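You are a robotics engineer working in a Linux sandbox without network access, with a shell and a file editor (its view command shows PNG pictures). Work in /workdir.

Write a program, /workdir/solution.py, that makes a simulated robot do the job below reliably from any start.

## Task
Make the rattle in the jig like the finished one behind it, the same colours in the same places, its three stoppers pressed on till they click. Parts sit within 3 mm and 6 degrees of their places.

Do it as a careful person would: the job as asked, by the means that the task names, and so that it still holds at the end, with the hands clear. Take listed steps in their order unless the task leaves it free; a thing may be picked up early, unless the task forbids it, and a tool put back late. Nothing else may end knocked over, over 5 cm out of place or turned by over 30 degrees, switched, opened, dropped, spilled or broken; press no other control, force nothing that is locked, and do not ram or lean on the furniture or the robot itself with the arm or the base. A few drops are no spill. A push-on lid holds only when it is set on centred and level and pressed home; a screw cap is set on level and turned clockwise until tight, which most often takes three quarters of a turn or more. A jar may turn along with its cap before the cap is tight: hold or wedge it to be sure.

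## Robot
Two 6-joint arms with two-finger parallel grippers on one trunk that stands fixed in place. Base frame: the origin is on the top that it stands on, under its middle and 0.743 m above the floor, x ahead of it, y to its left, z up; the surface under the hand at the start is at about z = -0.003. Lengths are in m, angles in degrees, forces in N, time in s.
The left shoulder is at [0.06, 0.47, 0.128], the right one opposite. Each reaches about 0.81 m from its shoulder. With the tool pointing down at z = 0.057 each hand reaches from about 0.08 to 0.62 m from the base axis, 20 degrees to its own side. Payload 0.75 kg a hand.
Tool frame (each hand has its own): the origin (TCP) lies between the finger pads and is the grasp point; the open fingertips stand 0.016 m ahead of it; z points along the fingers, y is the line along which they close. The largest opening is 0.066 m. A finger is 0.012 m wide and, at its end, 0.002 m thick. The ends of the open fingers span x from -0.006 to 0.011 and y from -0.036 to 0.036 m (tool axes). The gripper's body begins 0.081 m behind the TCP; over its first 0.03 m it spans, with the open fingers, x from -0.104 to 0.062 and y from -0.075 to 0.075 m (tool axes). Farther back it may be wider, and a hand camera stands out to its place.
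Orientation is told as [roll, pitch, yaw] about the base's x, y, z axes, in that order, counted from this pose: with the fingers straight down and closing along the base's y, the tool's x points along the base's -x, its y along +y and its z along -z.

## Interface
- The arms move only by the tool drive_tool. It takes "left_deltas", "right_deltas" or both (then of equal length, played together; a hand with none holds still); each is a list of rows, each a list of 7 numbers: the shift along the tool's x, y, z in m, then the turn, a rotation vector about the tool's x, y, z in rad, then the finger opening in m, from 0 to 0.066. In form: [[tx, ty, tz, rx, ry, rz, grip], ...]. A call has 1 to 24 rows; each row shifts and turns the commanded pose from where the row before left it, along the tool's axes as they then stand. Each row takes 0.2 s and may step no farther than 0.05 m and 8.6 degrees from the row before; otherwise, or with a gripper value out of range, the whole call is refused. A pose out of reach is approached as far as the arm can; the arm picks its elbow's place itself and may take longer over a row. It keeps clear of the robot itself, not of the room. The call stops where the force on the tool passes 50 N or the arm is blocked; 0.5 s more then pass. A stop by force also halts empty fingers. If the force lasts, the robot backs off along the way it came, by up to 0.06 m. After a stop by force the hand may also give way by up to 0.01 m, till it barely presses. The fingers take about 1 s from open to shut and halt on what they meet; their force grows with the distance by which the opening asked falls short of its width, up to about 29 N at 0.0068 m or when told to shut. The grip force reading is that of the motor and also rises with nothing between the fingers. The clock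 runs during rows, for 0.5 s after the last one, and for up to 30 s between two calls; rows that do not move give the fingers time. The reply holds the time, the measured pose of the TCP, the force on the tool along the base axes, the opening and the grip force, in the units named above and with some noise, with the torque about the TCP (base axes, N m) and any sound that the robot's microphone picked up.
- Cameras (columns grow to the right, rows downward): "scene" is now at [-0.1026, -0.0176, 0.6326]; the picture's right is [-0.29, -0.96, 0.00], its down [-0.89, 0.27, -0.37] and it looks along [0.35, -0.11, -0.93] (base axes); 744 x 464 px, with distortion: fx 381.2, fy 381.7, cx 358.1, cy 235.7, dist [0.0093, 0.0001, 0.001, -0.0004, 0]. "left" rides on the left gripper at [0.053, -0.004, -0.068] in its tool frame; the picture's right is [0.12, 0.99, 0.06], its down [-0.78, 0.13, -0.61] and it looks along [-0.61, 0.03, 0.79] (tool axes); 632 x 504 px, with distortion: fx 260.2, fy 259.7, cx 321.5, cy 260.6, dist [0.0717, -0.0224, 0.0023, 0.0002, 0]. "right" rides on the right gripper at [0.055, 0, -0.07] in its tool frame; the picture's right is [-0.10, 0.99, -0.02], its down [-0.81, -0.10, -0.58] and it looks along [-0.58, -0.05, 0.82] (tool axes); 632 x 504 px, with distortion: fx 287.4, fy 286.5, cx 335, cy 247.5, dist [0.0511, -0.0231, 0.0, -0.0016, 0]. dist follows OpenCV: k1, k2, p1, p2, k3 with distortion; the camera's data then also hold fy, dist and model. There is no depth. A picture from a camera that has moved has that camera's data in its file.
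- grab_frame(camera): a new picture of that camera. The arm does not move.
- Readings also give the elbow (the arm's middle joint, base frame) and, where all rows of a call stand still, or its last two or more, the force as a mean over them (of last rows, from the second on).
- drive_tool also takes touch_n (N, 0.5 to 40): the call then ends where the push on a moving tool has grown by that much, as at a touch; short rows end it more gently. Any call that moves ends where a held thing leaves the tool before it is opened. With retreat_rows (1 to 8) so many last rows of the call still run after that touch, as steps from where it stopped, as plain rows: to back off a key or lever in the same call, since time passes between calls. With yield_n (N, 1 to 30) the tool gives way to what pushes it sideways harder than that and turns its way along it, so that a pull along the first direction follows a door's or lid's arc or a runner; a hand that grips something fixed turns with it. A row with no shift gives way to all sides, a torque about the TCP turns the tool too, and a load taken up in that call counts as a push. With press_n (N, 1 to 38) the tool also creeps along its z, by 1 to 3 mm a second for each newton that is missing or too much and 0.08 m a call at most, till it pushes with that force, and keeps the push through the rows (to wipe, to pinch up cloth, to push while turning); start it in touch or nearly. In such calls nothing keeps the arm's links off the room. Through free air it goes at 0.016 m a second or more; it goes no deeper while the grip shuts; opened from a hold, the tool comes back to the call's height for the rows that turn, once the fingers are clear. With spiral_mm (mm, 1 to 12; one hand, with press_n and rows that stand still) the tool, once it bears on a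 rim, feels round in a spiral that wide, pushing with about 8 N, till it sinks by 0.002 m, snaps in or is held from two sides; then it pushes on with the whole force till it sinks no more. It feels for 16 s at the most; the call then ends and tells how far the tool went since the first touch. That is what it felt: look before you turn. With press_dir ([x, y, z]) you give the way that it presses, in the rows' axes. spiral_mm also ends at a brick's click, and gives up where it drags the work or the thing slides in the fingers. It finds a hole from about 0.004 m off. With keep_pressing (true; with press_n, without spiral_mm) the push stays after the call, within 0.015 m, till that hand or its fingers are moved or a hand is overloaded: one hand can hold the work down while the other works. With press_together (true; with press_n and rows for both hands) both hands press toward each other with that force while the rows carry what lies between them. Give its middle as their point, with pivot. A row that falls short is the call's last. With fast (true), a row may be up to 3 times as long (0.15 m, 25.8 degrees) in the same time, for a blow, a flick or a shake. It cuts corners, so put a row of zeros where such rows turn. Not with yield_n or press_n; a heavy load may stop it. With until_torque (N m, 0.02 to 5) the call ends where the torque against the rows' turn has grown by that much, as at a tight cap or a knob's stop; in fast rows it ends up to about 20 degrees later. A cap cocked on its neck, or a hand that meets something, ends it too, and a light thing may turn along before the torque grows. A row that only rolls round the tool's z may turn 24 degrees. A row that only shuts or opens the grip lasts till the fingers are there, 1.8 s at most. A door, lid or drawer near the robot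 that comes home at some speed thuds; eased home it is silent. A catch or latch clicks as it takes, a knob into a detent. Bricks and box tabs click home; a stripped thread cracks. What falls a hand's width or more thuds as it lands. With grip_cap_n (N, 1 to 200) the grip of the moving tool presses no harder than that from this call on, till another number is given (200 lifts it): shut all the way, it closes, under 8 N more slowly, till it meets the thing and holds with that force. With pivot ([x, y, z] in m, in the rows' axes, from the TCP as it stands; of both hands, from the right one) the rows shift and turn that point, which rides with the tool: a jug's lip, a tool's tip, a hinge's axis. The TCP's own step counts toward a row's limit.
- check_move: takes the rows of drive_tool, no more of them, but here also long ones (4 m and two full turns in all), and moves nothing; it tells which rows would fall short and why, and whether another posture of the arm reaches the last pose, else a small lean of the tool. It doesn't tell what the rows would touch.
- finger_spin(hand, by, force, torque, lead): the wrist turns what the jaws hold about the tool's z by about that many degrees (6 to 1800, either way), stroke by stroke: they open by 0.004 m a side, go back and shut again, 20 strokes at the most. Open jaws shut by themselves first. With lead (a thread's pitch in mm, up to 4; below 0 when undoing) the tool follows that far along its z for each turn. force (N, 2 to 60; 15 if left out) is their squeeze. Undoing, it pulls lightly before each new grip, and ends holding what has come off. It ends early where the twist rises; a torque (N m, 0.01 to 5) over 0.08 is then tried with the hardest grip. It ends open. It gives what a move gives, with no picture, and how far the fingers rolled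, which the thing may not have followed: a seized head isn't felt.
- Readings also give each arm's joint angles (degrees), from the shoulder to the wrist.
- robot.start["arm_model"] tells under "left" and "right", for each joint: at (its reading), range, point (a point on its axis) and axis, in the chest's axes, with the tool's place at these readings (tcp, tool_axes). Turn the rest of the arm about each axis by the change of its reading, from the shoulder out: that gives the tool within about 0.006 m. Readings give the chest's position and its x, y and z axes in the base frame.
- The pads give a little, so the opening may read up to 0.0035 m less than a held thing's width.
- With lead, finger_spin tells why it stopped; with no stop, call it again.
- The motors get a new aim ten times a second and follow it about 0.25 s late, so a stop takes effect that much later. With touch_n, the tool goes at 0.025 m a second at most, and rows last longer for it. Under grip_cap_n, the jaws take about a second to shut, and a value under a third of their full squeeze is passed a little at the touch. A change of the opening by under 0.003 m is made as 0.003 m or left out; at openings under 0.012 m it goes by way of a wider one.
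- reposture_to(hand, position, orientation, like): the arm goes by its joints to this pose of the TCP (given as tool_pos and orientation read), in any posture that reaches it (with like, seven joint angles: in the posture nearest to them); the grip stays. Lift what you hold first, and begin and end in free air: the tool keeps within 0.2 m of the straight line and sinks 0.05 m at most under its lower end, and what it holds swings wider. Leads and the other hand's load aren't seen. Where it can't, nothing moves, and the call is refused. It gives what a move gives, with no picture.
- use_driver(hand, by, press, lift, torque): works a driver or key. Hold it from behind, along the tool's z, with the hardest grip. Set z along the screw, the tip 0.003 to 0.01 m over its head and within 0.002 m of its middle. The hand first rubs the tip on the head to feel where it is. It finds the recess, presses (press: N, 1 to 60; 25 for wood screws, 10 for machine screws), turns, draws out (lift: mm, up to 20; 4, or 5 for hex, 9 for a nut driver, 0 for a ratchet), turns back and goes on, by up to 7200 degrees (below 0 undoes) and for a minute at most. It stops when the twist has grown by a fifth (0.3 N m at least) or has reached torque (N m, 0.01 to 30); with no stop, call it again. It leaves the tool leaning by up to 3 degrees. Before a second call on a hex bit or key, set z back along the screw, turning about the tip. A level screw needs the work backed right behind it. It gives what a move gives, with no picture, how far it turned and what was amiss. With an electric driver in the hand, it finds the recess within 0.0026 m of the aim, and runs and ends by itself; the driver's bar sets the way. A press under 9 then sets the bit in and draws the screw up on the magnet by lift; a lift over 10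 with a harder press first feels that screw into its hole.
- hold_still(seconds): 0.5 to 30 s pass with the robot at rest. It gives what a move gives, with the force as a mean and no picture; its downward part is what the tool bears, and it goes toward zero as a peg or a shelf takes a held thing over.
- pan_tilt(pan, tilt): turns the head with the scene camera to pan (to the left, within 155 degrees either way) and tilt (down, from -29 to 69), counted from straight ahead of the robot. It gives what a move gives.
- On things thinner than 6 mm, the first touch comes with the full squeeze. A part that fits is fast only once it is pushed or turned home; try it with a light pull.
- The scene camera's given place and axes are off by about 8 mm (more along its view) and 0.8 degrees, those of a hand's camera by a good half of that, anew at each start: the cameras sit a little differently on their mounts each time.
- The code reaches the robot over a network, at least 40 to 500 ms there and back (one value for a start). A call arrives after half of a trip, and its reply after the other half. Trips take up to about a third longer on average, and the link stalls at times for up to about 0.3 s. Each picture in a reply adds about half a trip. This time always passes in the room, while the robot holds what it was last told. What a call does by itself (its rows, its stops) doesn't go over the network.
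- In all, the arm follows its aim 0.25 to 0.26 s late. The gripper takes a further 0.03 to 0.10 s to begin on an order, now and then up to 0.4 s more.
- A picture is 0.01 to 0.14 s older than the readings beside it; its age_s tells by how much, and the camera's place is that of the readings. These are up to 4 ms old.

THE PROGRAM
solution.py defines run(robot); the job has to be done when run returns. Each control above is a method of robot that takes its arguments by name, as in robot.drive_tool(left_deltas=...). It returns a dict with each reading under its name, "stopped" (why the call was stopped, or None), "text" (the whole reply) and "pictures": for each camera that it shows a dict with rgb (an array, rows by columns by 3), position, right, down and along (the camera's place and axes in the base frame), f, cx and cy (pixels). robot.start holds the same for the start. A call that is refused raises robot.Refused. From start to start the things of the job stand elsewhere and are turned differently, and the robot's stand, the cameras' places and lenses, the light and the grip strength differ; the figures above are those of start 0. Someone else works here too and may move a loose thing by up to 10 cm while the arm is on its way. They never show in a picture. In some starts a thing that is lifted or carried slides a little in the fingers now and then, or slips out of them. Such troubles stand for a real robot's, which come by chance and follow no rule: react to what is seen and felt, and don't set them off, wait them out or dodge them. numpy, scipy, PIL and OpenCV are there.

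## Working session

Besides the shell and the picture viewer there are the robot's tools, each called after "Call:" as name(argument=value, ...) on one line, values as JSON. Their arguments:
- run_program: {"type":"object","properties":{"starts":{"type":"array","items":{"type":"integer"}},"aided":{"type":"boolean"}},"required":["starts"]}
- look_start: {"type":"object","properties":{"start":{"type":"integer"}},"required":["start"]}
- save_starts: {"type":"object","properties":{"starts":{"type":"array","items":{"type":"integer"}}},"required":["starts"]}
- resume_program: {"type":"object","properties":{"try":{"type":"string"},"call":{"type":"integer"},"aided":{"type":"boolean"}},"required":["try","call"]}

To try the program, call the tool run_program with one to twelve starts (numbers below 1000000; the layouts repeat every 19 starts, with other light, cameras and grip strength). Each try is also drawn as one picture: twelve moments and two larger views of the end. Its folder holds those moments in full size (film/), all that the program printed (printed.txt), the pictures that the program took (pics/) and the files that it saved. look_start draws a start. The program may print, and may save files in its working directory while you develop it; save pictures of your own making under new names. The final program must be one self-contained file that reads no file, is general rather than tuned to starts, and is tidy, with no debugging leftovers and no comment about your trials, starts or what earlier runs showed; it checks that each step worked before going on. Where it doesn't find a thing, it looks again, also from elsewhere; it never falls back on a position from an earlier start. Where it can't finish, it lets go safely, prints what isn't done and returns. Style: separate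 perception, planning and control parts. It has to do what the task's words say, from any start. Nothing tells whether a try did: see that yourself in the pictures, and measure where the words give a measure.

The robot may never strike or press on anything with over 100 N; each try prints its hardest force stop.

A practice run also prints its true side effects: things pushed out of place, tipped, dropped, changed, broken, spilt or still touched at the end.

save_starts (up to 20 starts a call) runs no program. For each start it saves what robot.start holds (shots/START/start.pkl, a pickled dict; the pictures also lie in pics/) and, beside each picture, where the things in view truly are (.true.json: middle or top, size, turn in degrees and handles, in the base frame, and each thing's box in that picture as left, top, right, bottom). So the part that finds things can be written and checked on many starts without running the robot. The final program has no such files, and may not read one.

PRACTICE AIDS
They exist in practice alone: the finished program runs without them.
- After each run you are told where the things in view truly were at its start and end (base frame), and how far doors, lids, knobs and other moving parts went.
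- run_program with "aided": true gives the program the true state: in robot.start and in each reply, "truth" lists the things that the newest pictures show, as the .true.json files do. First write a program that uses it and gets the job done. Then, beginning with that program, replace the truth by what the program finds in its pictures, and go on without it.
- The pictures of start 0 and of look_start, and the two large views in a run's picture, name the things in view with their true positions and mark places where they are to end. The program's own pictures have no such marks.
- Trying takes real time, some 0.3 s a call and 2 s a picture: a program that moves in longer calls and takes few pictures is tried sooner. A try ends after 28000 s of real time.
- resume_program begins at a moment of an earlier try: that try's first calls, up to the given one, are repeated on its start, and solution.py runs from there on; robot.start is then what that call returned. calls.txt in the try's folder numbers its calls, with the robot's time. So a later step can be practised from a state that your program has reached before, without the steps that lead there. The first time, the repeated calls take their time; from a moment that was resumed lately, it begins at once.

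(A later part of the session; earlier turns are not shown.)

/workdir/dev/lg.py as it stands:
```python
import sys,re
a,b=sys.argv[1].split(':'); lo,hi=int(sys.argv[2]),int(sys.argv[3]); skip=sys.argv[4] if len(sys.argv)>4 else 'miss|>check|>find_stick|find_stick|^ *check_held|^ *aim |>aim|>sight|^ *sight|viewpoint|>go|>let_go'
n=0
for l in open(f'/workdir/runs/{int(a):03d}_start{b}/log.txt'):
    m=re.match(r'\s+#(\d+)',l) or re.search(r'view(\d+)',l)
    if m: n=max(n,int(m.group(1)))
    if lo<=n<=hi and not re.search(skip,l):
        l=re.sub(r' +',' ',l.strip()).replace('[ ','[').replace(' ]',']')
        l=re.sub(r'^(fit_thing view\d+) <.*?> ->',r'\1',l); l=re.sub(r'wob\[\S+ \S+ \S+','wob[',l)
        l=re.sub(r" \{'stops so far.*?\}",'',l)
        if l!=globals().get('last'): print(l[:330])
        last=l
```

```bash
cd /workdir && cat src/60_job*
```

```text
# ======================================================================================
# The job
# ======================================================================================

SQUEEZES = {CAP: (6, 12), BEAD: (20,), STOPPER: (20,)}  # newtons, in stages
LIGHT_GRIP = 3
PINCH = (24, 1)  # hard, to shut against the table's friction, then light, lest the cone be squeezed out
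HOLD_DOWN = 20  # keeps pinching fingertips from riding up the cone
HARDEST_PUSH = 43


class GiveUp(Exception):
    """The job cannot be finished."""


class Assembler:
    def __init__(self, robot):
        start = robot.start
        kinematics = {side: Kinematics(start["arm_model"][side], start["chest position"]) for side in SIDES}
        brackets = {side: invert(read_pose(start, side)) @ View(side, start["pictures"][side]).nominal
                    for side in SIDES}
        self.robot = robot
        self.calibration = Calibration(kinematics, brackets)
        self.bench = Bench(self.calibration)
        self.planner = Planner(self.bench)
        self.arms = {side: Arm(robot, side, self.calibration) for side in SIDES}
        self.parked = set()
        self.arm = self.arms["right"]
        self.held = None  # the part in the working hand, in the tool's frame
        self.passed = None  # a part that has just been laid on the handle
        self.unchecked = False  # whether a part has been at a pin since that pin was last looked at
        self.setbacks = 0
        self.tried = []  # the places at which the hands have reached for the present part
        self.pattern = None

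    @property
    def variation(self):
        """An angle that changes with each setback, so that a step is not tried the same way again."""
        return (0, 35, -35, 70, -70)[self.setbacks % 5] * DEG

    @property
    def standard(self):
        """How well a first fit must match the picture; less well after a setback, for the light may be poor."""
        return 0.6 - 0.05 * self.setbacks

    # ---- moving about

    def go(self, poses, width=None):
        """Take the working arm to one of the first of these poses to which there is a clear path."""
        arm = self.arm
        width = arm.width if width is None else width
        for pose in itertools.compress(poses, (rank < 4 or rank % 7 == 0 for rank in range(60))):
            path = self.planner.route(arm.side, arm.pose, pose, max(width, arm.opening))
            if path is not None:
                self.parked.discard(arm.side)
                arm.width = min(width, MAX_OPENING)
                arm.follow(path)
                return pose
        raise NoWay(f"the {arm.side} arm has no clear way")

    def park(self, *sides):
        for side in sorted(set(sides) - self.parked):
            self.arm = self.arms[side]
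            self.go(self.planner.parkings(side))
            self.parked.add(side)

    def work_with(self, side):
        self.park(*set(SIDES) - {side})
        self.arm = self.arms[side]
        return self.arm

    def hand_view(self, point, yaw, height, behind, aside=0.0):
        """A view of a point by the working hand, or None if the hand cannot get there."""
        try:
            self.go(self.planner.viewpoints(self.arm.side, point, yaw, height, behind, aside), MAX_OPENING)
        except NoWay:
            return None
        return self.arm.look()

    def head_view(self, pan=0.0, tilt=60.0):
        self.robot.pan_tilt(pan=pan, tilt=tilt)
        view = View("scene", self.robot.grab_frame(camera="scene")["pictures"]["scene"])
        self.calibration.place(view)
        return view

    # ---- getting ready

    def find_jig_and_stand(self):
        for side, arm in self.arms.items():
            arm.anchor()
            raised = arm.raised(0.02)
            drawn_in = self.planner.drawn_in(side, self.planner.bearing(side, raised[:3, 3]))
            arm.follow(self.planner.swing(side, raised, drawn_in, 0)[1:])
        for pan, tilt in HEAD_POSES:
            view = self.head_view(pan, tilt)
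            if self.calibration.find_jig(view, self.standard) and self.bench.find_stand(view, self.standard - 0.25):
                return True
        self.setbacks += 1
        return False

    def calibrate(self, side):
        """Show a hand's camera the jig from several sides."""
        self.work_with(side)
        calibration = self.calibration
        near, far = (0.09, 0.0) if side == self.planner.threading_side() else (-0.09, -0.03)
        views, fitted, before = [], 0, (calibration.state, calibration.covariance)
        for x, swerve, height in ((near, 0, 0.22), (far, 60, 0.18), (near, 120, 0.18),
                                  (near, -60, 0.18), (far, -100, 0.18), (far, 30, 0.25),
                                  (near, -30, 0.25), (near, 90, 0.2), (far, 0, 0.18)):
            point = apply(calibration.jig(), [x, 0, PADDLE_TOP])
            yaw = self.planner.bearing(side, point) + swerve * DEG + self.variation
            view = self.hand_view(point, yaw, height, height / 4)
            if view is not None:
                views.append(view)
                fitted += calibration.track_jig(view, self.standard, first=fitted == 0) is not None
            if fitted >= 5:
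                break
        if fitted >= 4 and calibration.learn_from_fingers(views):
            return True
        calibration.state, calibration.covariance = before
        self.setbacks += 1
        return False

    def read_pattern(self):
        """Read the finished rattle's colours till two views agree."""
        self.work_with(self.planner.threading_side())
        readings = []
        for swerve, behind in ((0, 0.18), (12, 0.18), (-12, 0.18), (0, 0.22), (25, 0.22), (-25, 0.22), (0, 0.26)):
            stand = self.bench.stand
            point = apply(stand @ ON_STAND, [PIN_X[1], 0, SEATS[1]])
            view = self.hand_view(point, heading(stand[:, 1]) + swerve * DEG, 0.55 * behind, behind)
            self.pattern = self.bench.read_pattern(view) if view and self.bench.find_stand(view) else None
            if self.pattern and self.pattern in readings:
                return True
            readings.append(self.pattern)
        return False

    def survey(self, pan=0.0, tilt=60.0):
        """Look over the whole table with the head camera; tells whether parts may lie on it."""
        self.park(*SIDES)
        view = self.head_view(pan, tilt)
        self.calibration.learn_from_jig(view)
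        self.bench.find_boards(view)
        self.bench.spot_parts(view)
        return bool(self.bench.parts)

    # ---- finding a part

    def inspect(self, point, height=0.135):
        """Look at a place from two sides; gives the parts that are seen there."""
        self.work_with(self.planner.side_for(point))
        yaw = self.planner.bearing(self.arm.side, point) + self.variation
        views = [self.hand_view(point, yaw, height, height / 5, aside) for aside in (-0.03, 0.03)]
        return self.bench.examine(views, point) if all(views) else []

    def follow_leads(self, colour):
        """Visit the places where the map has a part of this colour; gives the first that is there, or None."""
        def promise(part):
            return part.score - sum(length(part.centre - place) < 0.015 for place in self.tried)

        for _ in range(8):
            leads = [part for part in self.bench.parts if part.colour == colour]
            if not leads:
                break
            lead = max(leads, key=promise)
            for part in sorted(self.inspect(lead.centre), key=lambda part: length(part.centre - lead.centre)):
                if (part.colour == colour and length(part.centre - lead.centre) < 0.03
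                        and self.planner.side_for(part.centre, self.arm.side) == self.arm.side):
                    return part
            lead.score -= 0.4
            self.bench.parts = [part for part in self.bench.parts if part is not lead] + [lead] * int(lead.score > 3)
            self.setbacks += 1
        return None

    def find(self, colour):
        """A loose part of this colour, with the hand that is to take it at work."""
        if self.passed is not None:
            part, self.passed = self.passed, None
            self.work_with(self.planner.threading_side())
            return part
        searches = [functools.partial(self.survey, *angles) for angles in HEAD_POSES]
        searches += [functools.partial(self.inspect, point, 0.18) for point in self.planner.sweep(SHAPES[colour])]
        for search in searches:
            part = self.follow_leads(colour)
            if part is not None:
                part.score = JUST_HANDLED
                self.tried.append(part.centre)
                return part
            self.bench.missing = colour
            search()
        raise GiveUp(f"no {colour} {SHAPES[colour].name} was found")

    # ---- handling a part

    def sight(self, part, search):
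        """The part as the working hand sees it now."""
        view = self.arm.look()
        if self.planner.on_rest(part.centre):
            self.calibration.learn_from_jig(view.without([part.points], 10))
        part = refit(view, part, np.radians([2, 2, 8]), 1.2 * MM, search)
        if part is None:
            raise Mishap("the part is no longer where it was")
        return part

    def approach(self, part):
        """Bring the open fingers over a part; gives the grasp that they are set for."""
        for rough in (False, True):
            for grasp in self.planner.grasps(self.arm.side, part, facing(self.arm.pose) + self.variation, rough)[:16:2]:
                try:
                    self.go([backed_off(grasp.pose, 22 * MM)], grasp.opening)
                    return grasp
                except NoWay:
                    continue
        raise Mishap("there is no room for the fingers")

    def straddle(self, part, grasp):
        """Lower the open fingers around a part, evenly on both sides; gives the part as last seen."""
        arm, planner = self.arm, self.planner

        def pose_for(seen):
            return shifted(grasp.pose, planner.grip_point(seen) - planner.grip_point(part))

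        near = self.sight(part, 8 * MM)
        arm.settle(backed_off(pose_for(near), 15 * MM), 1 * MM, 3 * MM)
        if grasp.pinch:
            arm.settle(backed_off(pose_for(near), 4 * MM), 1 * MM, 2 * MM)
            arm.set_width(2 * part.radius + 6 * MM)
            arm.glide(shifted(pose_for(near), -UP * 2 * MM), 2 * MM)
            return self.sight(near, 4 * MM)
        arm.glide(pose_for(near), 4 * MM)
        for _ in range(4):
            near = self.sight(near, 4 * MM)
            miss = apply(invert(arm.pose) @ pose_for(near), PAD) - PAD
            if (abs(miss) < np.array([1.5, 0.7 if part.shape is CAP else 1.2, 1.5]) * MM).all():
                break
            arm.settle(pose_for(near), 0.7 * MM, 1.3 * MM)
        return near

    def close_on(self, part, squeezes, tolerance):
        arm, width = self.arm, 2 * part.radius
        for squeeze in squeezes:
            arm.set_width(width - 7 * MM, squeeze)
            if arm.opening > width + tolerance:  # the fingertips may be dragging on the table
                arm.set_width(width - 7 * MM)
                arm.set_width(width - 7 * MM, squeeze)
            if abs(arm.opening - width) > tolerance:
                raise Mishap("the fingers have not closed squarely on the part")

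    def pick(self, part):
        arm = self.arm
        grasp = self.approach(part)
        near = self.straddle(part, grasp)
        with arm.pressing(HOLD_DOWN) if grasp.pinch else contextlib.nullcontext():
            self.close_on(part, PINCH if grasp.pinch else SQUEEZES[part.shape], (5 if grasp.rough else 2.7) * MM)
        held = near.seen_in(invert(arm.pose))
        held.pose[1, 3] = 0
        if held.shape is BEAD and held.axis[2] > 0:
            held.pose = held.pose @ frame(turn(y=np.pi))
        self.held = held
        self.bench.parts.remove(part)
        arm.rise()
        self.check_held()

    def check_held(self):
        """See how the held part sits in the fingers; gives the view with that part hidden."""
        view = self.arm.look()
        part = refit(view, self.held.seen_in(view.tool), 4 * DEG, 0.7 * MM, 6 * MM)
        if part is None or not self.arm.gripping:
            raise Mishap("the part does not sit in the fingers")
        self.held = part.seen_in(invert(view.tool))
        return view.without([part.points])

    def let_go(self):
        self.arm.set_width(2 * self.held.radius + 12 * MM)
        self.held = None
        self.arm.rise(0.025)

    def lay(self, poses, drag=0.0):
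        """Lay the held part down with the hand in one of these poses.

        With a drag, the hand comes down on a slant, from so far ahead to so far behind. A bottle top
        that is lightly held on its edge then catches on the table and swings top side up.
        """
        arm, held = self.arm, self.held
        low = shifted(self.go(shifted(pose, UP * 0.02) for pose in poses), -UP * 0.02)
        ahead = drag * unit(held.seen_in(low).axis * [1, 1, 0])
        arm.settle(shifted(low, ahead + UP * (8 * MM + drag / 3)), 1.5 * MM + drag / 8, 3 * MM)
        if drag:
            arm.set_width(arm.width, LIGHT_GRIP)
        arm.glide(shifted(low, -ahead), 4 * MM)
        arm.settle(shifted(low, -ahead), 2.5 * MM + drag / 4, 1.5 * MM)
        dropped = shifted(arm.pose @ held.pose, UP * (low - arm.pose)[2, 3])
        self.bench.parts.append(Thing(held.colour, dropped, JUST_HANDLED, np.eye(3) * (3 * MM) ** 2))
        self.let_go()

    def set_down(self):
        """Leave the held part upright for the threading hand: a bottle top on the handle, else on the table."""
        planner, side, held, rest = self.planner, self.arm.side, self.held, self.bench.rest
        taken = any(part.score > SEEN_TWICE and planner.on_rest(part.centre) for part in self.bench.parts)
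        if held.shape is CAP and held.axis[2] < -np.cos(40 * DEG) and not taken:
            along = rest[:3, 0] * np.sign(rest[:3, 0] @ (rest[:3, 3] - planner.shoulder(side)))
            with contextlib.suppress(NoWay):
                self.lay(planner.carries(side, held, rest[:3, 3], heading(along), 20 * DEG))
                self.passed = self.bench.parts[-1]
        elif held.shape is CAP and held.axis[2] > 0.3:
            self.lay(planner.on_edge(side, held), DRAG)
        if self.held is not None:
            self.lay(planner.on_table(side, held))

    def recover(self):
        """After a mishap: empty the hand and raise it. A part that it has lost is sought under it first."""
        arm, held = self.arm, self.held
        if held is not None and arm.gripping:
            arm.rise()
            self.set_down()
            return
        self.held = None
        under_hand = [*apply(arm.pose, PAD)[:2], self.calibration.table + 10 * MM]
        arm.set_width(arm.width + 18 * MM * arm.closed)
        arm.glide(arm.raised(0.03, -arm.pose[:3, 2]))
        if held is not None:
            self.survey()
            self.bench.missing = held.colour
            self.bench.parts.append(Thing(held.colour, frame(origin=under_hand), JUST_HANDLED))

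    # ---- at the jig

    def find_stick(self, view):
        stick = self.calibration.track_jig(view)
        if stick is None:
            raise Mishap("the jig is not in view")
        return stick

    def aim(self, pin):
        """The tool's pose in which the mouth of the held part's hole meets the pin's tip, by a new view."""
        tip = apply(self.find_stick(self.check_held()), [PIN_X[pin], 0, PIN_TOP])
        mouth = self.held.centre + self.held.axis * self.held.half * (1 if self.held.shape is CAP else -1)
        return frame(self.arm.pose[:3, :3], tip) @ frame(origin=-mouth)

    def thread(self, pin):
        """Bring the held part over a pin and down on it."""
        arm, jig = self.arm, self.calibration.jig()
        point = apply(jig, [PIN_X[pin], 8 * MM, PIN_TOP]) + UP * 0.018
        self.go(self.planner.carries(arm.side, self.held, point, heading(jig[:, 1]), 4 * DEG))
        goal = self.aim(pin)
        arm.clicked, self.unchecked = False, True
        for _ in range(4):
            arm.glide(shifted(goal, UP * 11 * MM))
            arm.settle(shifted(goal, UP * 3 * MM), 1.5 * MM, 1.5 * MM)
            goal = self.aim(pin)
            arm.settle(shifted(goal, UP * 3 * MM), 0.6 * MM, 2 * MM)
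            arm.glide(shifted(goal, -UP * 10 * MM), 2 * MM)
            goal = goal if arm.clicked else self.aim(pin)
            miss = (goal - arm.pose)[:3, 3]
            if arm.clicked or (miss[2] > 4.5 * MM and length(miss[:2]) < 4.5 * MM):
                self.let_go()
                return
            arm.rise(max(miss[2], 0) + 3 * MM)
        raise Mishap("the part does not go on the pin")

    def seated(self, colour, pin, needed):
        """Whether a part of this colour shows so much of its outline in the next place on a pin."""
        arm = self.work_with(self.planner.threading_side())
        jig, place = self.calibration.jig(), seat(pin, self.calibration.filled[pin])
        point = (jig @ place)[:3, 3]
        others = (self.hand_view(point, heading(jig[:, 1]) + swerve, 0.13, 0.04) for swerve in (0.4, -0.4))
        for view in filter(None, itertools.chain([arm.look()], others)):
            stick = self.calibration.track_jig(view) if length(view.pose[:3, 3] - point) < 0.22 else None
            if stick is not None:
                expected = Thing(colour, stick @ place)
                part = refit(view, expected, 3 * DEG, [0.7 * MM, 0.7 * MM, 4 * MM], 5 * MM, needed)
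                if (part and length(part.centre - expected.centre) < 5 * MM
                        and not (part.shape is BEAD and mere_ring(view, part))):
                    return True
        return False

    def mount(self, colour, pin):
        """Take a part one stage on, to the threading hand or onto the pin; tells whether it is seated."""
        doubtful = self.unchecked
        if not doubtful:
            self.pick(self.find(colour))
            if self.arm.side != self.planner.threading_side() or self.held.axis[2] > -np.cos(26 * DEG):
                self.set_down()
                return False
            self.thread(pin)
        seated, self.unchecked = self.seated(colour, pin, 0.7 if doubtful else 0.35), False
        self.calibration.filled[pin] += seated
        return seated

    def press_home(self, pin):
        """Press the stopper on a pin with both fingertips; tells whether it has clicked."""
        arm = self.arm
        if not arm.clicked:
            arm.set_width(4.5 * MM)
            top = apply(self.find_stick(arm.look()) @ seat(pin, 3), UP * (STOPPER.half + 1.5 * MM))
            poses = [hand_pose(top, facing(arm.pose), own=TIP), frame(arm.pose[:3, :3], top) @ frame(origin=-TIP)]
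            pose = poses[0] if self.planner.reaches(arm.side, poses[0], 0.03) else poses[1]
            arm.settle(shifted(pose, UP * 4 * MM), 0.8 * MM, 2 * MM)
            arm.glide(shifted(pose, -UP * 3 * MM), 2 * MM)
            with arm.pressing(HARDEST_PUSH):
                pass
            arm.rise(0.02)
        return arm.clicked

    # ---- the whole job

    def insist(self, failure, step, *arguments, times=4):
        """Repeat a step till it tells that it has worked, and put the hand in order after each mishap."""
        self.setbacks, self.tried, upset = 0, [], False
        for _ in range(times):
            try:
                if upset:
                    self.recover()
                upset = False
                if step(*arguments):
                    return
            except Mishap:
                self.setbacks, upset = self.setbacks + 1, True
        raise GiveUp(failure)

    def assemble(self):
        self.insist("the jig and the finished rattle were not found", self.find_jig_and_stand)
        for side in sorted(SIDES, key=lambda side: side != self.planner.threading_side()):
            self.insist(f"the {side} hand's camera could not be calibrated", self.calibrate, side)
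        self.insist("the finished rattle's colours could not be read", self.read_pattern)
        self.insist("the table could not be looked over", self.survey)
        for layer, pin in itertools.product(range(4), range(3)):
            colour, self.bench.missing = self.pattern[pin][layer], None
            failure = f"the {colour} {LAYERS[layer].name} did not get onto pin {pin + 1}"
            self.insist(failure, self.mount, colour, pin, times=30)
            if LAYERS[layer] is STOPPER:
                self.insist(f"the stopper on pin {pin + 1} did not click", self.press_home, pin, times=6)

    def withdraw(self):
        """Leave both hands empty and clear of the work."""
        if self.held is not None or self.arm.closed:
            self.recover()
        self.park(*SIDES)
        return True


def run(robot):
    job = Assembler(robot)
    for stage in (job.assemble, functools.partial(job.insist, "the hands could not be drawn back", job.withdraw)):
        try:
            stage()
        except Exception as failure:  # whatever has gone wrong, the hands must still let go and draw back
            print(f"Not done: {failure}. The three pins hold {job.calibration.filled} of their 4 parts each.")
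```

```bash
cd /workdir && head -c 3000 runs/003_start0/printed.txt; echo; cat dev/t100.py; cat dev/dbg.py; cat dev/ed.py
```

```text
dict_keys(['stopped', 'text', 'clock', 'left_tool_pos', 'left_orientation', 'left_ft_force', 'left_ft_torque', 'left_opening', 'left_finger_force', 'left_joint angles', 'left_elbow', 'right_tool_pos', 'right_orientation', 'right_ft_force', 'right_ft_torque', 'right_opening', 'right_finger_force', 'right_joint angles', 'right_elbow', 'chest position', 'chest axes', 'head pan, tilt', 'truth', 'pictures', 'arm_model'])
[{'name': 'red bottle top', 'centre': [0.127, 0.276, 0.021], 'size': [0.032, 0.031, 0.007], 'yaw': 94.0, 'tilt': 0, 'foot_top_z': [0.018, 0.025]}, {'name': 'white bead', 'centre': [0.169, -0.35, 0.005], 'size': [0.017, 0.017, 0.016], 'yaw': 107.0, 'tilt': 0, 'foot_top_z': [-0.003, 0.013]}, {'name': 'yellow bottle top', 'centre': [0.142, 0.214, 0.021], 'size': [0.032, 0.031, 0.007], 'yaw': -76.0, 'tilt': 0, 'foot_top_z': [0.018, 0.025]}, {'name': 'green bottle top', 'centre': [0.063, 0.257, 0.021], 'size': [0.032, 0.031, 0.007], 'yaw': -68.0, 'tilt': 0, 'foot_top_z': [0.018, 0.025]}, {'name': 'black bead', 'centre': [0.358, -0.095, 0.005], 'size': [0.017, 0.017, 0.016], 'yaw': -108.0, 'tilt': 0, 'foot_top_z': [-0.003, 0.013]}, {'name': 'red bottle top', 'centre': [0.08, 0.199, 0.021], 'size': [0.032, 0.031, 0.007], 'yaw': 112.0, 'tilt': 0, 'foot_top_z': [0.018, 0.025]}, {'name': 'yellow bottle top', 'centre': [0.095, 0.137, 0.021], 'size': [0.032, 0.031, 0.007], 'yaw': 109.0, 'tilt': 0, 'foot_top_z': [0.018, 0.025]}, {'name': 'blue bead', 'centre': [0.318, -0.485, 0.005], 'size': [0.017, 0.017, 0.016], 'yaw': -47.0, 'tilt': 0, 'foot_top_z': [-0.003, 0.013]}, {'name': 'green bottle top', 'centre': [0.158, 0.154, 0.021], 'size':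 [0.032, 0.031, 0.007], 'yaw': 89.0, 'tilt': 0, 'foot_top_z': [0.018, 0.025]}, {'name': 'stopper', 'centre': [0.295, -0.258, 0.017], 'size': [0.016, 0.016, 0.016], 'yaw': -97.0, 'tilt': 0, 'foot_top_z': [0.009, 0.025]}, {'name': 'stopper', 'centre': [0.259, -0.337, 0.017], 'size': [0.016, 0.016, 0.016], 'yaw': -16.0, 'tilt': 0, 'foot_top_z': [0.009, 0.025]}, {'name': 'stopper', 'centre': [0.268, -0.42, 0.017], 'size': [0.016, 0.016, 0.016], 'yaw': 8.0, 'tilt': 0, 'foot_top_z': [0.009, 0.025]}, {'name': 'bead board', 'centre': [0.267, -0.344, 0.006], 'size': [0.182, 0.121, 0.018], 'yaw': -79.0, 'tilt': 0, 'foot_top_z': [-0.003, 0.015]}, {'name': 'bottle top board', 'centre': [0.112, 0.205, 0.01], 'size': [0.182, 0.121, 0.026], 'yaw': -75.0, 'tilt': 0, 'foot_top_z': [-0.003, 0.023]}, {'name': 'finished rattle', 'centre': [0.462, -0.057, 0.105], 'size': [0.27, 0.044, 0.061], 'yaw': -86.0, 'tilt': 20, 'foot_top_z': [0.069, 0.141]}]
['Refused', '_answer', '_n', 'start']
right t 2.6 cmd [ 0.35 -0.12  0.19] err mm [-0.7 -2.5 -2.3] deg [-0.7 -0.  -0.1] F [-5.2, -8.3, -1.9] open 0.0659 None
1.8360896110534668 dict_keys(['stopped', 'text', 'clock', 'left_tool_pos', 'left_orientation', 'left_ft_force', 'left_ft_torque', 'left_opening', 'left_finger_force', 'left_joint angles', 'left_elbow', 'right_tool_pos', 'right_orientati
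import glob,re,numpy as np,collections
M=[]
for f in sorted(glob.glob('/workdir/runs/04[379]_*/log.txt')+glob.glob('/workdir/runs/039_*/log.txt')):
    L=open(f).read().split('\n')
    for a,b in zip(L,L[1:]):
        q=re.search(r'#(\d+) t\d+ (\w) n(\d+) \[(.*?)\]',a); m=re.search(r'miss \[(.*?)\]',b)
        if q and m and int(q.group(3))>5:
            d=np.array(m.group(1).split(),float); M.append((np.linalg.norm(d),f.split('/')[3],q.group(1),q.group(2),q.group(3),q.group(4),d))
print(len(M),np.percentile([m[0] for m in M],[50,90,99,99.7]))
for m in sorted(M,key=lambda m:-m[0])[:30]: print(*m[1:])
# ---------------------------------------------------------------- debug hooks (never in the final file)
import pickle, time, traceback, copy, sys
np.set_printoptions(linewidth=220, suppress=True, precision=1)
_ERR = []; _LOG = []; _REC = []; _N = [0]; _TRUTH = {}
def log(*a): _LOG.append(' '.join(str(x) for x in a))
def _short(a):
    if isinstance(a, Thing): return f'<{a.colour} {a.centre*1e3} ax{a.axis*57.3} q{a.score:.2f}>'
    if isinstance(a, Grasp): return f'<grasp {_short(a.pose)} w{a.opening*1e3:.0f} c{a.cost:.1f}>'
    if isinstance(a, View): return f'view{a.n}'
    if isinstance(a, np.ndarray) and a.shape == (4, 4): return f'{a[:3,3]*1e3}y{facing(a)*57.3:.0f}t{a[:2,2]*57.3}'
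    if isinstance(a, np.ndarray): return str(a*1e3) if a.size < 7 else 'arr'
    if isinstance(a, float): return f'{a:.4g}'
    if isinstance(a, (list, tuple)): return '[' + ' '.join(_short(x) for x in a[:8]) + ']'
    return str(a)[:60] if isinstance(a, (str, int, bool, type(None), np.bool_)) else ''
class _Spy:
    def __init__(s, r): s.r = r; s.start = r.start; s.Refused = r.Refused
    def __getattr__(s, name):
        def call(**kw):
            _N[0] += 1
            rep = getattr(s.r, name)(**kw)
            known = ('left_', 'right_', 'chest', 'head', 'clock', 'stopped', 'text', 'pictures', 'truth', 'taken', 'left joints', 'right joints')
            extra = {k: v for k, v in rep.items() if not k.startswith(known)}
            if name == 'drive_tool':
                for side in SIDES:
                    if side + '_deltas' in kw:
                        log(f'    #{_N[0]} t{rep["clock"]:.0f} {side[0]} n{len(kw[side+"_deltas"])}', np.array(rep[side+'_tool_pos'])*1e3, rep[side+'_orientation'], 'F', rep[side+'_ft_force'],
                            f'w{kw[side+"_deltas"][-1][6]*1e3:.1f}>{rep[side+"_opening"]*1e3:.1f}/{rep[side+"_finger_force"]}', {k: v for k, v in kw.items() if 'deltas' not in k} or '', rep['stopped'] or '', extra or '')
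                if 'press_n' in kw: log('      TEXT', [l for l in rep['text'].split('\n') if not l.startswith(known)])
            elif extra: log('    extra', extra)
            for t in rep.get('truth') or []: _TRUTH.setdefault(_N[0], []).append(t)
            return rep
        return call
_vi = View.__init__
def _vinit(s, *a): _vi(s, *a); s.n = _N[0]
View.__init__ = _vinit
def _lite(v):
    if isinstance(v, list): return [_lite(x) for x in v]
    if not isinstance(v, View): return (v.colour, v.pose.copy(), v.score, v.spread) if isinstance(v, Thing) else v
    d = {k: x for k, x in v.__dict__.items() if k not in ('rgb', 'cache', 'hidden')}; d['hidden'] = cv2.imencode('.png', v.hidden)[1]; return d
_DEPTH = []; _SNAP = []
def _plain(x):
    if isinstance(x, Thing): return ('THING', x.colour, x.pose.copy(), x.score, x.spread.copy())
    if isinstance(x, (list, tuple)): return type(x)(map(_plain, x))
    return copy.deepcopy(x)
def _unplain(x):
    if isinstance(x, tuple) and len(x) == 5 and isinstance(x[0], str) and x[0] == 'THING': return Thing(*x[1:])
    if isinstance(x, (list, tuple)): return type(x)(map(_unplain, x))
    return x
def _objs(j): return [j, j.calibration, j.bench, j.arms['left'], j.arms['right']]
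def _snap(j, name, args):
    skip = ('robot', 'calibration', 'bench', 'planner', 'arms', 'arm', 'kinematics')
    _SNAP.append(dict(n=_N[0], name=name, args=_plain(args), side=j.arm.side, state=[{k: _plain(v) for k, v in o.__dict__.items() if k not in skip} for o in _objs(j)]))
def _restore(j, snap):
    for o, d in zip(_objs(j), snap['state']): o.__dict__.update({k: _unplain(v) for k, v in d.items()})
    j.arm = j.arms[snap['side']]; _N[0] = snap['n']
    args = list(_unplain(snap['args']))
    return [min(j.bench.parts, key=lambda p: length(p.centre - a.centre)) if isinstance(a, Thing) else a for a in args]
def _trace(owner, name, quiet_in=(), rec=False, enter=False):
    f = owner[name] if isinstance(owner, dict) else getattr(owner, name, None)
    if f is None: return
    def g(*a, **k):
        quiet = any(q in _DEPTH for q in quiet_in)
        if enter and name in ('mount', 'pick', 'thread', 'set_down', 'press_home', 'recover', 'find', 'pass_on', 'finish', 'turn_over'): _snap(a[0], name, a[1:])
        if enter: log(' ' * len(_DEPTH) + f'>{name}', *map(_short, a))
        pre = copy.deepcopy({q: x for q, x in a[0].__dict__.items() if q != 'kinematics'}) if rec and isinstance(a[0], Calibration) else None
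        args = [_lite(x) for x in a[pre is not None:]] if rec else None
        _DEPTH.append(name); t = time.process_time()
        try: r = f(*a, **k)
        except Exception as e:
            if not getattr(e, 'told', 0): log('!!', name, repr(e)); e.told = 1; _ERR.append(f'{_N[0]}{name}')
            raise
        finally: _DEPTH.pop()
        if rec and not quiet: _REC.append(dict(name=name, ctx=list(_DEPTH), args=args, pre=pre, out=_lite(r), q=_LASTFIT[0]))
        if name == 'check_held': log('      held', _short(a[0].held))
        if name == 'aim': log('      aim-pose', (r - a[0].arm.pose)[:3, 3] * 1e3)
        if not quiet and not (name == 'locate_part' and r is None) and (not enter or r is not None): log(' ' * len(_DEPTH) + f'{name}', *([] if enter else map(_short, a[:3 if name != 'fit_thing' else 2])), '->', _short(r), _LASTFIT[0] if rec else '', f'{time.process_time()-t:.1f}s')
        return r
    if isinstance(owner, dict): owner[name] = g
    else: setattr(owner, name, g)
_LASTFIT = [None]; _fo = fit_outline
def fit_outline(*a):
    f = _fo(*a); _LASTFIT[0] = f'{f.matched}/{f.tried}' + (f' wob{f.values[35:44]*np.r_[[57.3]*3,[1e3]*5,57.3]} tab{f.values[32]*1e3:.1f} s{f.values[34]:.3f}' if len(f.values) > 40 else f' sw{f.values[6]:.2f}'); return f
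_trace(globals(), 'fit_thing', ('locate_part',), True); _trace(globals(), 'locate_part', (), True)
for _n in ('learn_from_jig', 'learn_from_fingers'): _trace(Calibration, _n, (), True)
for _n in ('find_stand', 'read_pattern', 'find_boards'): _trace(Bench, _n)

for _n, _f in list(vars(Assembler).items()):
    if callable(_f) and _n not in ('__init__', 'work_with', 'assemble', 'park', 'insist', 'hand_view', 'follow_leads', 'straddle'): _trace(Assembler, _n, enter=True)
_af = Arm.follow
def _follow(s, path, *a, **k):
    r = _af(s, path, *a, **k); log('      miss', (s.pose - path[-1])[:3, 3] * 1e3, 'dq*10', (s.joints + s.calibration.offsets(s.side) - s.kinematics.inverse(path[-1])) * 573, 'lag', s.lag / s.PLAY); return r
Arm.follow = _follow
_st = Assembler.straddle
def _straddle(s, part, grasp):
    r = _st(s, part, grasp); log('      straddled', r.colour, (apply(invert(s.arm.pose), r.centre) - TIP) * 1e3, 'ax', r.axis @ s.arm.pose[:3, :3] * 57.3); return r
Assembler.straddle = _straddle
_ai = Assembler.__init__; _JOB = []
def _ainit(s, r): _ai(s, r); _JOB.append(s)
Assembler.__init__ = _ainit
_run = run
def run(robot):
    try: _run(_Spy(robot))
    except BaseException: log(traceback.format_exc()); print(traceback.format_exc()[-90:])
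    finally:
        open('log.txt', 'w').write('\n'.join(_LOG))
        print('calls', _N[0], 'cpu', round(time.process_time()), 'filled', _JOB[0].calibration.filled, *_ERR[:12])
        pickle.dump(dict(rec=_REC, snap=_SNAP, truth=_TRUTH, start={k: v for k, v in robot.start.items() if k != 'pictures'}), open('rec.pkl', 'wb'))
def sub(f,a,b):
    import glob
    p=glob.glob(f'/workdir/src/{f}*')[0]; s=open(p).read(); assert s.count(a)==1,(f,a,s.count(a)); open(p,'w').write(s.replace(a,b))
def between(f,a,b,new):
    """replace from the start of a up to the start of b (None: end of file)"""
    import glob
    p=glob.glob(f'/workdir/src/{f}*')[0]; s=open(p).read(); assert s.count(a)==1,(f,a,s.count(a)); i=s.index(a); j=len(s) if b is None else s.index(b,i+1); open(p,'w').write(s[:i]+new+s[j:])
```

```bash
cd /workdir && grep -o "dict_keys([^)]*)" runs/003_start0/printed.txt | sort | uniq -c; cd dev && python3 t100.py | head -32; python3 lg.py 49:99 226 236 | cut -c1-260
```

```text
      1 dict_keys(['stopped', 'text', 'clock', 'left_tool_pos', 'left_orientation', 'left_ft_force', 'left_ft_torque', 'left_opening', 'left_finger_force', 'left_joint angles', 'left_elbow', 'right_tool_pos', 'right_orientation', 'right_ft_force', 'right_ft_torque', 'right_opening', 'right_finger_force', 'right_joint angles', 'right_elbow', "right joints allow a turn about the tool's z of", 'chest position', 'chest axes', 'head pan, tilt', 'truth', 'pictures'])
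      1 dict_keys(['stopped', 'text', 'clock', 'left_tool_pos', 'left_orientation', 'left_ft_force', 'left_ft_torque', 'left_opening', 'left_finger_force', 'left_joint angles', 'left_elbow', 'right_tool_pos', 'right_orientation', 'right_ft_force', 'right_ft_torque', 'right_opening', 'right_finger_force', 'right_joint angles', 'right_elbow', 'chest position', 'chest axes', 'head pan, tilt', 'truth', 'pictures', 'arm_model'])
      1 dict_keys(['stopped', 'text', 'taken', 'truth', 'pictures'])
      1 dict_keys([])
3922 [ 3.14642654  7.41363591 14.2444382  16.45249489]
049_start99 230 r 18 277.7   4.8  51.4 [ 11.2  -2.3 -42.7]
039_start4 447 l 14 149.4 -35.8  35.8 [ 0.3 15.  26.9]
049_start99 527 r 22 281.5  33.5  34.8 [ 23.4 -15.  -12.6]
049_start99 436 r 22 280.6  35.5  34.6 [ 22.8 -13.6 -12.8]
049_start99 369 r 22 279.7  36.4  34.7 [ 21.5 -13.1 -12.5]
043_start81 115 l 13 387.3 -46.9  32.8 [  0.8   1.6 -20.7]
049_start99 412 r 22  251.5 -451.3  253.2 [-1.4 12.2 14.4]
049_start99 490 r 21  250.6 -448.5  250.5 [-2.2 14.9 11.3]
039_start219 115 l 20 344.3 -22.7  39.4 [ -0.6   1.7 -18.4]
047_start87 633 r 23 256.9  56.7  64.1 [ -2.4  -7.8 -16.2]
049_start99 383 r 7 278.   72.1 101.3 [ 0.4  4.9 17.2]
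043_start83 189 r 22 281.4  54.3  48.1 [ 12.1  -5.6 -10.1]
047_start98 111 r 22 274.7 -13.5  34.6 [  1.6  -1.7 -16.2]
039_start238 131 l 21 345.6 -22.3  41.8 [  1.2   2.5 -16.1]
043_start83 66 r 23 269.9  55.1  42.8 [  0.3  -2.5 -16.1]
039_start229 732 r 23 229.3 -37.2  62.2 [ -2.7  -0.9 -16. ]
039_start229 716 r 24 246.9 -28.9  61.2 [  3.1   0.2 -15.9]
039_start233 396 r 19 387.2 -44.4  38.6 [ -3.2  -3.  -15.5]
049_start99 450 r 7 280.1  71.3  99.7 [ 1.9  4.4 15.3]
049_start99 348 r 21  252.9 -452.1  250.6 [-0.1 11.4 11.2]
049_start143 67 l 21 340.7 -22.7  42.8 [ -4.6   1.3 -15.2]
049_start140 114 r 22 274.1  51.4  44.2 [  4.   -6.8 -13.7]
039_start229 417 r 24 196.9   9.6  62.6 [ -2.2   0.4 -15.6]
047_start93 505 r 13  516.7 -360.7   83.2 [ 1.3 13.9  7.3]
049_start99 448 r 7 221.7  68.3  93.3 [-1.6  6.9 13.9]
049_start143 169 l 21 342.6 -21.9  42.7 [ -1.6   2.9 -15.2]
049_start99 543 r 7 297.7  39.   93.9 [ 3.9  3.7 14.5]
039_start233 461 r 19 380.3 -34.8  43.4 [-10.2   4.7 -10.6]
039_start203 190 r 23 263.7  78.9  35.3 [  1.5  -3.9 -14.8]
049_start99 312 r 12  348.7 -232.    85.6 [-4.9  0.5 14.4]
#226 t377 r n3 [190.2 -367. 10.8] [1.9, 3.0, 31.2] F [3.7, 1.5, 2.8] w9.4>15.9/18.9 {'grip_cap_n': 20}
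#227 t378 r n3 [190.2 -367. 10.8] [1.9, 3.0, 31.2] F [5.0, 1.2, 2.8] w9.4>15.9/19.0 {'grip_cap_n': 20}
#228 t380 r n4 [187.5 -363.9 43.] [2.6, 3.3, 31.1] F [1.0, -0.3, -9.9] w9.4>15.9/19.6
fit_thing view229 <white [196.5 -362.1 28.] ax[8.5 -9.3 55.9] q0.85> 28/33 sw0.98 0.0s
fit_thing view229 <white [196.5 -362.1 28.] ax[8.3 -9.4 55.9] q0.79> 27/34 sw0.99 0.0s
fit_thing view229 <shaded white [202.6 -364.8 31.8] ax[2.6 -8.9 56.5] q0.00> 0/1 sw0.00 0.0s
fit_thing view229 <shaded white [195.9 -363.8 26.] ax[2.2 -12.4 55.9] q0.50> 18/36 sw-0.67 0.0s
fit_thing view229 <sunlit white [196.1 -362.4 28.8] ax[8.5 -8.7 56.] q0.76> 26/34 sw0.69 0.0s
held <white [1.4 1. 15.7] ax[-2.4 -12.1 -56.] q0.85>
>thread 0
#230 t384 r n18 [277.7 4.8 51.4] [-16.0, 5.5, 5.7] F [-3.9, -10.2, 0.2] w9.4>15.9/19.4
go -> [269.2 16.5 93.7]y1t[2.6 -12.] 0.1s
fit_thing view231 <white [277.8 10.3 36.8] ax[3.3 10.5 56.2] q0.79> 26/33 sw1.70 0.0s
fit_thing view231 <white [277.8 10.3 36.7] ax[3.3 10.5 56.2] q0.76> 25/33 sw1.68 0.0s
fit_thing view231 <shaded white [275.2 13. 34.] ax[4. 5.8 56.9] q0.23> 11/47 sw-0.48 0.0s
fit_thing view231 <shaded white [277.7 10. 37.2] ax[4.6 9. 56.4] q0.59> 19/32 sw1.07 0.0s
fit_thing view231 <sunlit white [278.7 11.1 36.] ax[3.5 3.3 57.1] q0.38> 13/34 sw0.33 0.0s
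held <white [2.6 0.3 14.7] ax[-3.6 -4.8 -57.] q0.79>
learn_from_jig view231 None -> [261.6 -5.9 -7.6]y-89t[0. 0.1] 246/253 wob[ 0.2 0.2 0.1 -0.3 0.3 0.] tab-7.8 s0.953 0.1s
aim-pose [-16.2 5. 23.3]
#232 t387 r n5 [263.1 15.5 94.6] [-15.0, 5.1, 6.4] F [-9.5, -23.8, -3.2] w9.4>15.9/19.0
#233 t388 r n1 [264. 15.9 94.2] [-14.4, 4.6, 6.3] F [10.4, 27.6, 1.9] w9.4>15.9/18.9
#234 t389 r n1 [263.8 15.5 95.2] [-14.2, 4.4, 6.1] F [0.5, 3.4, -5.6] w9.4>15.9/19.2
#235 t390 r n1 [263.8 15.5 95.2] [-14.1, 4.5, 5.9] F [0.9, 3.1, -6.7] w9.4>15.9/19.6
#236 t391 r n1 [264.2 15.1 97.7] [-13.9, 4.2, 5.9] F [12.3, 29.5, 2.8] w9.4>15.9/18.9
```

```bash
cd /workdir && grep -n "#22[0-9] \|#23[0-9] " -A1 runs/049_start99/log.txt | cut -c1-220 | head -60; sed -n 226,234p runs/049_start99/calls.txt | cut -c1-400; grep -n "#34[6-9] \|#36[7-9] \|#41[0-2] " -A1 runs/049_start99/log.txt | cut -c1-220
```

```text
748:    #220 t370 r n1 [ 190.4 -367.1   10.8] [2.0, 3.0, 31.6] F [3.4, 1.9, 2.7] w30.4>30.0/0.0   
749-      miss [-1.3 -0.9  4.1] dq*10 [  0.5 -11.9  -1.2  -0.4  14.2   5.8] lag [-1.  2.  1.  1. -1. -1.]
750:    #221 t371 r n1 [ 190.4 -367.1   10.8] [2.0, 3.0, 31.6] F [2.9, 1.4, 1.9] w30.4>30.0/0.0   
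751-      miss [-1.3 -0.9  4.1] dq*10 [  0.5 -11.9  -1.2  -0.4  14.2   5.8] lag [-1.  2.  1.  1. -1. -1.]
752:    #222 t372 r n1 [ 190.4 -367.1   10.8] [2.0, 3.0, 31.6] F [3.6, 1.7, 2.2] w30.4>30.0/0.0   
753-      miss [-1.3 -0.9  4.1] dq*10 [  0.5 -11.9  -1.2  -0.4  14.2   5.8] lag [-1.  2.  1.  1. -1. -1.]
754:    #223 t373 r n1 [ 190.4 -367.1   10.8] [2.0, 3.0, 31.6] F [2.8, 0.8, 3.8] w30.4>30.0/0.0   
755-      miss [-1.3 -0.9  4.1] dq*10 [  0.5 -11.9  -1.2  -0.4  14.2   5.8] lag [-1.  2.  1.  1. -1. -1.]
756:    #224 t374 r n1 [ 190.4 -367.1   10.8] [2.0, 3.0, 31.6] F [3.8, 1.1, 2.2] w30.4>30.0/0.0   
757-      miss [-1.3 -0.9  4.1] dq*10 [  0.5 -11.9  -1.2  -0.4  14.2   5.8] lag [-1.  2.  1.  1. -1. -1.]
758:    #225 t375 r n1 [ 190.4 -367.1   10.8] [2.0, 3.0, 31.6] F [3.1, 1.1, 1.7] w30.4>30.0/0.1   
759-      miss [-1.3 -0.9  4.1] dq*10 [  0.5 -11.9  -1.2  -0.4  14.2   5.8] lag [-1.  2.  1.  1. -1. -1.]
--
762:    #226 t377 r n3 [ 190.2 -367.    10.8] [1.9, 3.0, 31.2] F [3.7, 1.5, 2.8] w9.4>15.9/18.9 {'grip_cap_n': 20}  
763:    #227 t378 r n3 [ 190.2 -367.    10.8] [1.9, 3.0, 31.2] F [5.0, 1.2, 2.8] w9.4>15.9/19.0 {'grip_cap_n': 20}  
764:    #228 t380 r n4 [ 187.5 -363.9   43. ] [2.6, 3.3, 31.1] F [1.0, -0.3, -9.9] w9.4>15.9/19.6   
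765-      miss [-2.1  2.   2.2] dq*10 [ 5.1 -3.1 -2.9  4.9  8.3  7.4] lag [-1. -2. -1.  1.  1. -1.]
--
776:    #230 t384 r n18 [277.7   4.8  51.4] [-16.0, 5.5, 5.7] F [-3.9, -10.2, 0.2] w9.4>15.9/19.4   
777-      miss [ 11.2  -2.3 -42.7] dq*10 [-14.1  58.8 -26.2   5.1   2.1 -31.2] lag [ 1.   4.  -1.  -0.6  1.   1. ]
--
793:    #232 t387 r n5 [263.1  15.5  94.6] [-15.0, 5.1, 6.4] F [-9.5, -23.8, -3.2] w9.4>15.9/19.0   
794-      miss [0.7 5.7 8.9] dq*10 [  0.8  18.3 -54.6   0.8  24.7  -2.9] lag [ 1.   1.3 -1.   1.   1.   1. ]
795:    #233 t388 r n1 [264.   15.9  94.2] [-14.4, 4.6, 6.3] F [10.4, 27.6, 1.9] w9.4>15.9/18.9   
796-      miss [ 1.8  6.1 16.7] dq*10 [  0.5   8.6 -51.5  -0.8  23.6  -2.8] lag [-1.  -4.   1.  -0.2 -1.   1. ]
797:    #234 t389 r n1 [263.8  15.5  95.2] [-14.2, 4.4, 6.1] F [0.5, 3.4, -5.6] w9.4>15.9/19.2   
798-      miss [ 1.6  5.7 17.7] dq*10 [  0.6   1.2 -39.5  -0.9  16.5  -0. ] lag [-1. -4.  1.  1. -1.  1.]
799:    #235 t390 r n1 [263.8  15.5  95.2] [-14.1, 4.5, 5.9] F [0.9, 3.1, -6.7] w9.4>15.9/19.6   
800-      miss [ 1.6  5.7 17.7] dq*10 [ -0.    0.6 -38.5   0.9  15.7   1.7] lag [-1. -4.  1.  1. -1.  1.]
801:    #236 t391 r n1 [264.2  15.1  97.7] [-13.9, 4.2, 5.9] F [12.3, 29.5, 2.8] w9.4>15.9/18.9   
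802-      miss [ 2.1  5.3 20.3] dq*10 [  0.   -5.2 -32.5  -0.7  12.4   1.9] lag [-1. -4.  1. -1. -1. -1.]
803:    #237 t392 r n1 [265.  14.  93.] [-14.2, 4.5, 5.8] F [0.9, 0.9, 2.4] w9.4>15.9/19.0   
804-      miss [ 2.9  4.2 15.5] dq*10 [ -1.6  -4.5 -24.2   0.4   7.4   1.4] lag [-1.  4.  1.  1. -1. -1.]
805:    #238 t393 r n1 [263.8  13.2  89.8] [-14.8, 4.9, 6.2] F [-3.7, -10.0, 0.9] w9.4>15.9/19.2   
806-      miss [ 1.7  3.4 12.2] dq*10 [ -0.6  -0.1 -25.4   0.2  11.1  -2.5] lag [ 1.  4.  1. -1. -1. -1.]
807:    #239 t394 r n1 [263.1  13.5  87.1] [-15.2, 4.9, 6.4] F [-9.6, -26.1, -4.2] w9.4>15.9/19.8   
808-      miss [1.  3.7 9.5] dq*10 [  1.    4.9 -29.2  -2.   13.4  -3.6] lag [ 1.  4.  1. -1. -1.  1.]
226 376.6 s drive_tool
227 378.0 s drive_tool
228 379.6 s drive_tool
229 379.8 s grab_frame
230 384.5 s drive_tool
231 384.8 s grab_frame
232 386.9 s drive_tool
233 387.9 s drive_tool
234 388.9 s drive_tool
1159:    #346 t526 r n4 [ 258.7 -116.    86.4] [-2.4, 2.2, 3.8] F [0.0, -1.3, -7.7] w28.4>27.8/0.1   
1160-      miss [-1.7  2.9  0.3] dq*10 [ 2.8  2.8 -4.8  2.6  2.1 -1. ] lag [ 1.  -3.4 -1.   1.   1.  -1. ]
--
1170:    #348 t531 r n21 [ 252.9 -452.1  250.6] [5.3, -0.9, 4.8] F [1.4, 1.9, -7.9] w28.4>27.8/0.0   
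1171-      miss [-0.1 11.4 11.2] dq*10 [ 10.7 -19.6  -7.7  21.9  -5.2   0.7] lag [-1.  -2.2 -1.   1.   1.  -1. ]
--
1174:    #349 t535 l n12 [458.8 316.6  68.7] [4.0, 2.6, -29.8] F [-10.8, 4.6, 0.2] w66.0>65.9/0.0   
1175-      miss [ 1.6  2.3 -3.1] dq*10 [ 4.4  6.2 -3.2 -1.9  1.5  0.8] lag [-1.   3.5 -1.  -1.  -1.   1. ]
--
1230:    #367 t565 l n4 [255.4  58.1  38.1] [5.8, 3.5, -94.2] F [1.3, -0.2, -7.7] w41.4>41.1/0.0   
1231-      miss [-0.8 -0.4 -2. ] dq*10 [-0.4  3.1 -1.  -1.6  0.3  0.1] lag [-1.  -3.6 -1.  -1.   1.   1. ]
--
1236:    #368 t570 l n22 [260.3 477.2 239.4] [4.8, 0.7, -3.2] F [3.9, -1.5, -6.0] w41.4>41.1/0.0   
1237-      miss [-0.5 -1.9  2.8] dq*10 [-5.6 -7.8 -0.1  0.3 -2.8 -3.7] lag [ 1.  -2.2 -1.  -1.   1.  -1. ]
--
1243:    #369 t576 r n22 [279.7  36.4  34.7] [3.6, 4.2, 94.9] F [5.1, 10.6, 22.6] w45.0>45.1/0.8   
1244-      miss [ 21.5 -13.1 -12.5] dq*10 [-18.   21.4 -16.1 -20.6  20.9 -21. ] lag [ 1.   4.2  1.  -1.  -1.  -1. ]
--
1375:    #410 t632 r n4 [260.7   0.9  66.7] [-3.1, -21.1, 3.9] F [1.1, -0.1, -7.7] w41.4>41.4/0.0   
1376-      miss [-2.1  2.5 -1.4] dq*10 [ 3.7  4.6 -4.8 -1.9  1.5  1.2] lag [ 1. -4. -1.  1.  1. -1.]
--
1386:    #412 t638 r n22 [ 251.5 -451.3  253.2] [5.1, -1.9, 3.3] F [7.1, 1.4, 2.1] w41.4>41.4/0.1   
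1387-      miss [-1.4 12.2 14.4] dq*10 [ 14.9 -29.   -7.3  19.9  -7.9  19.5] lag [-1.  -2.2  1.   1.   1.  -1. ]
```

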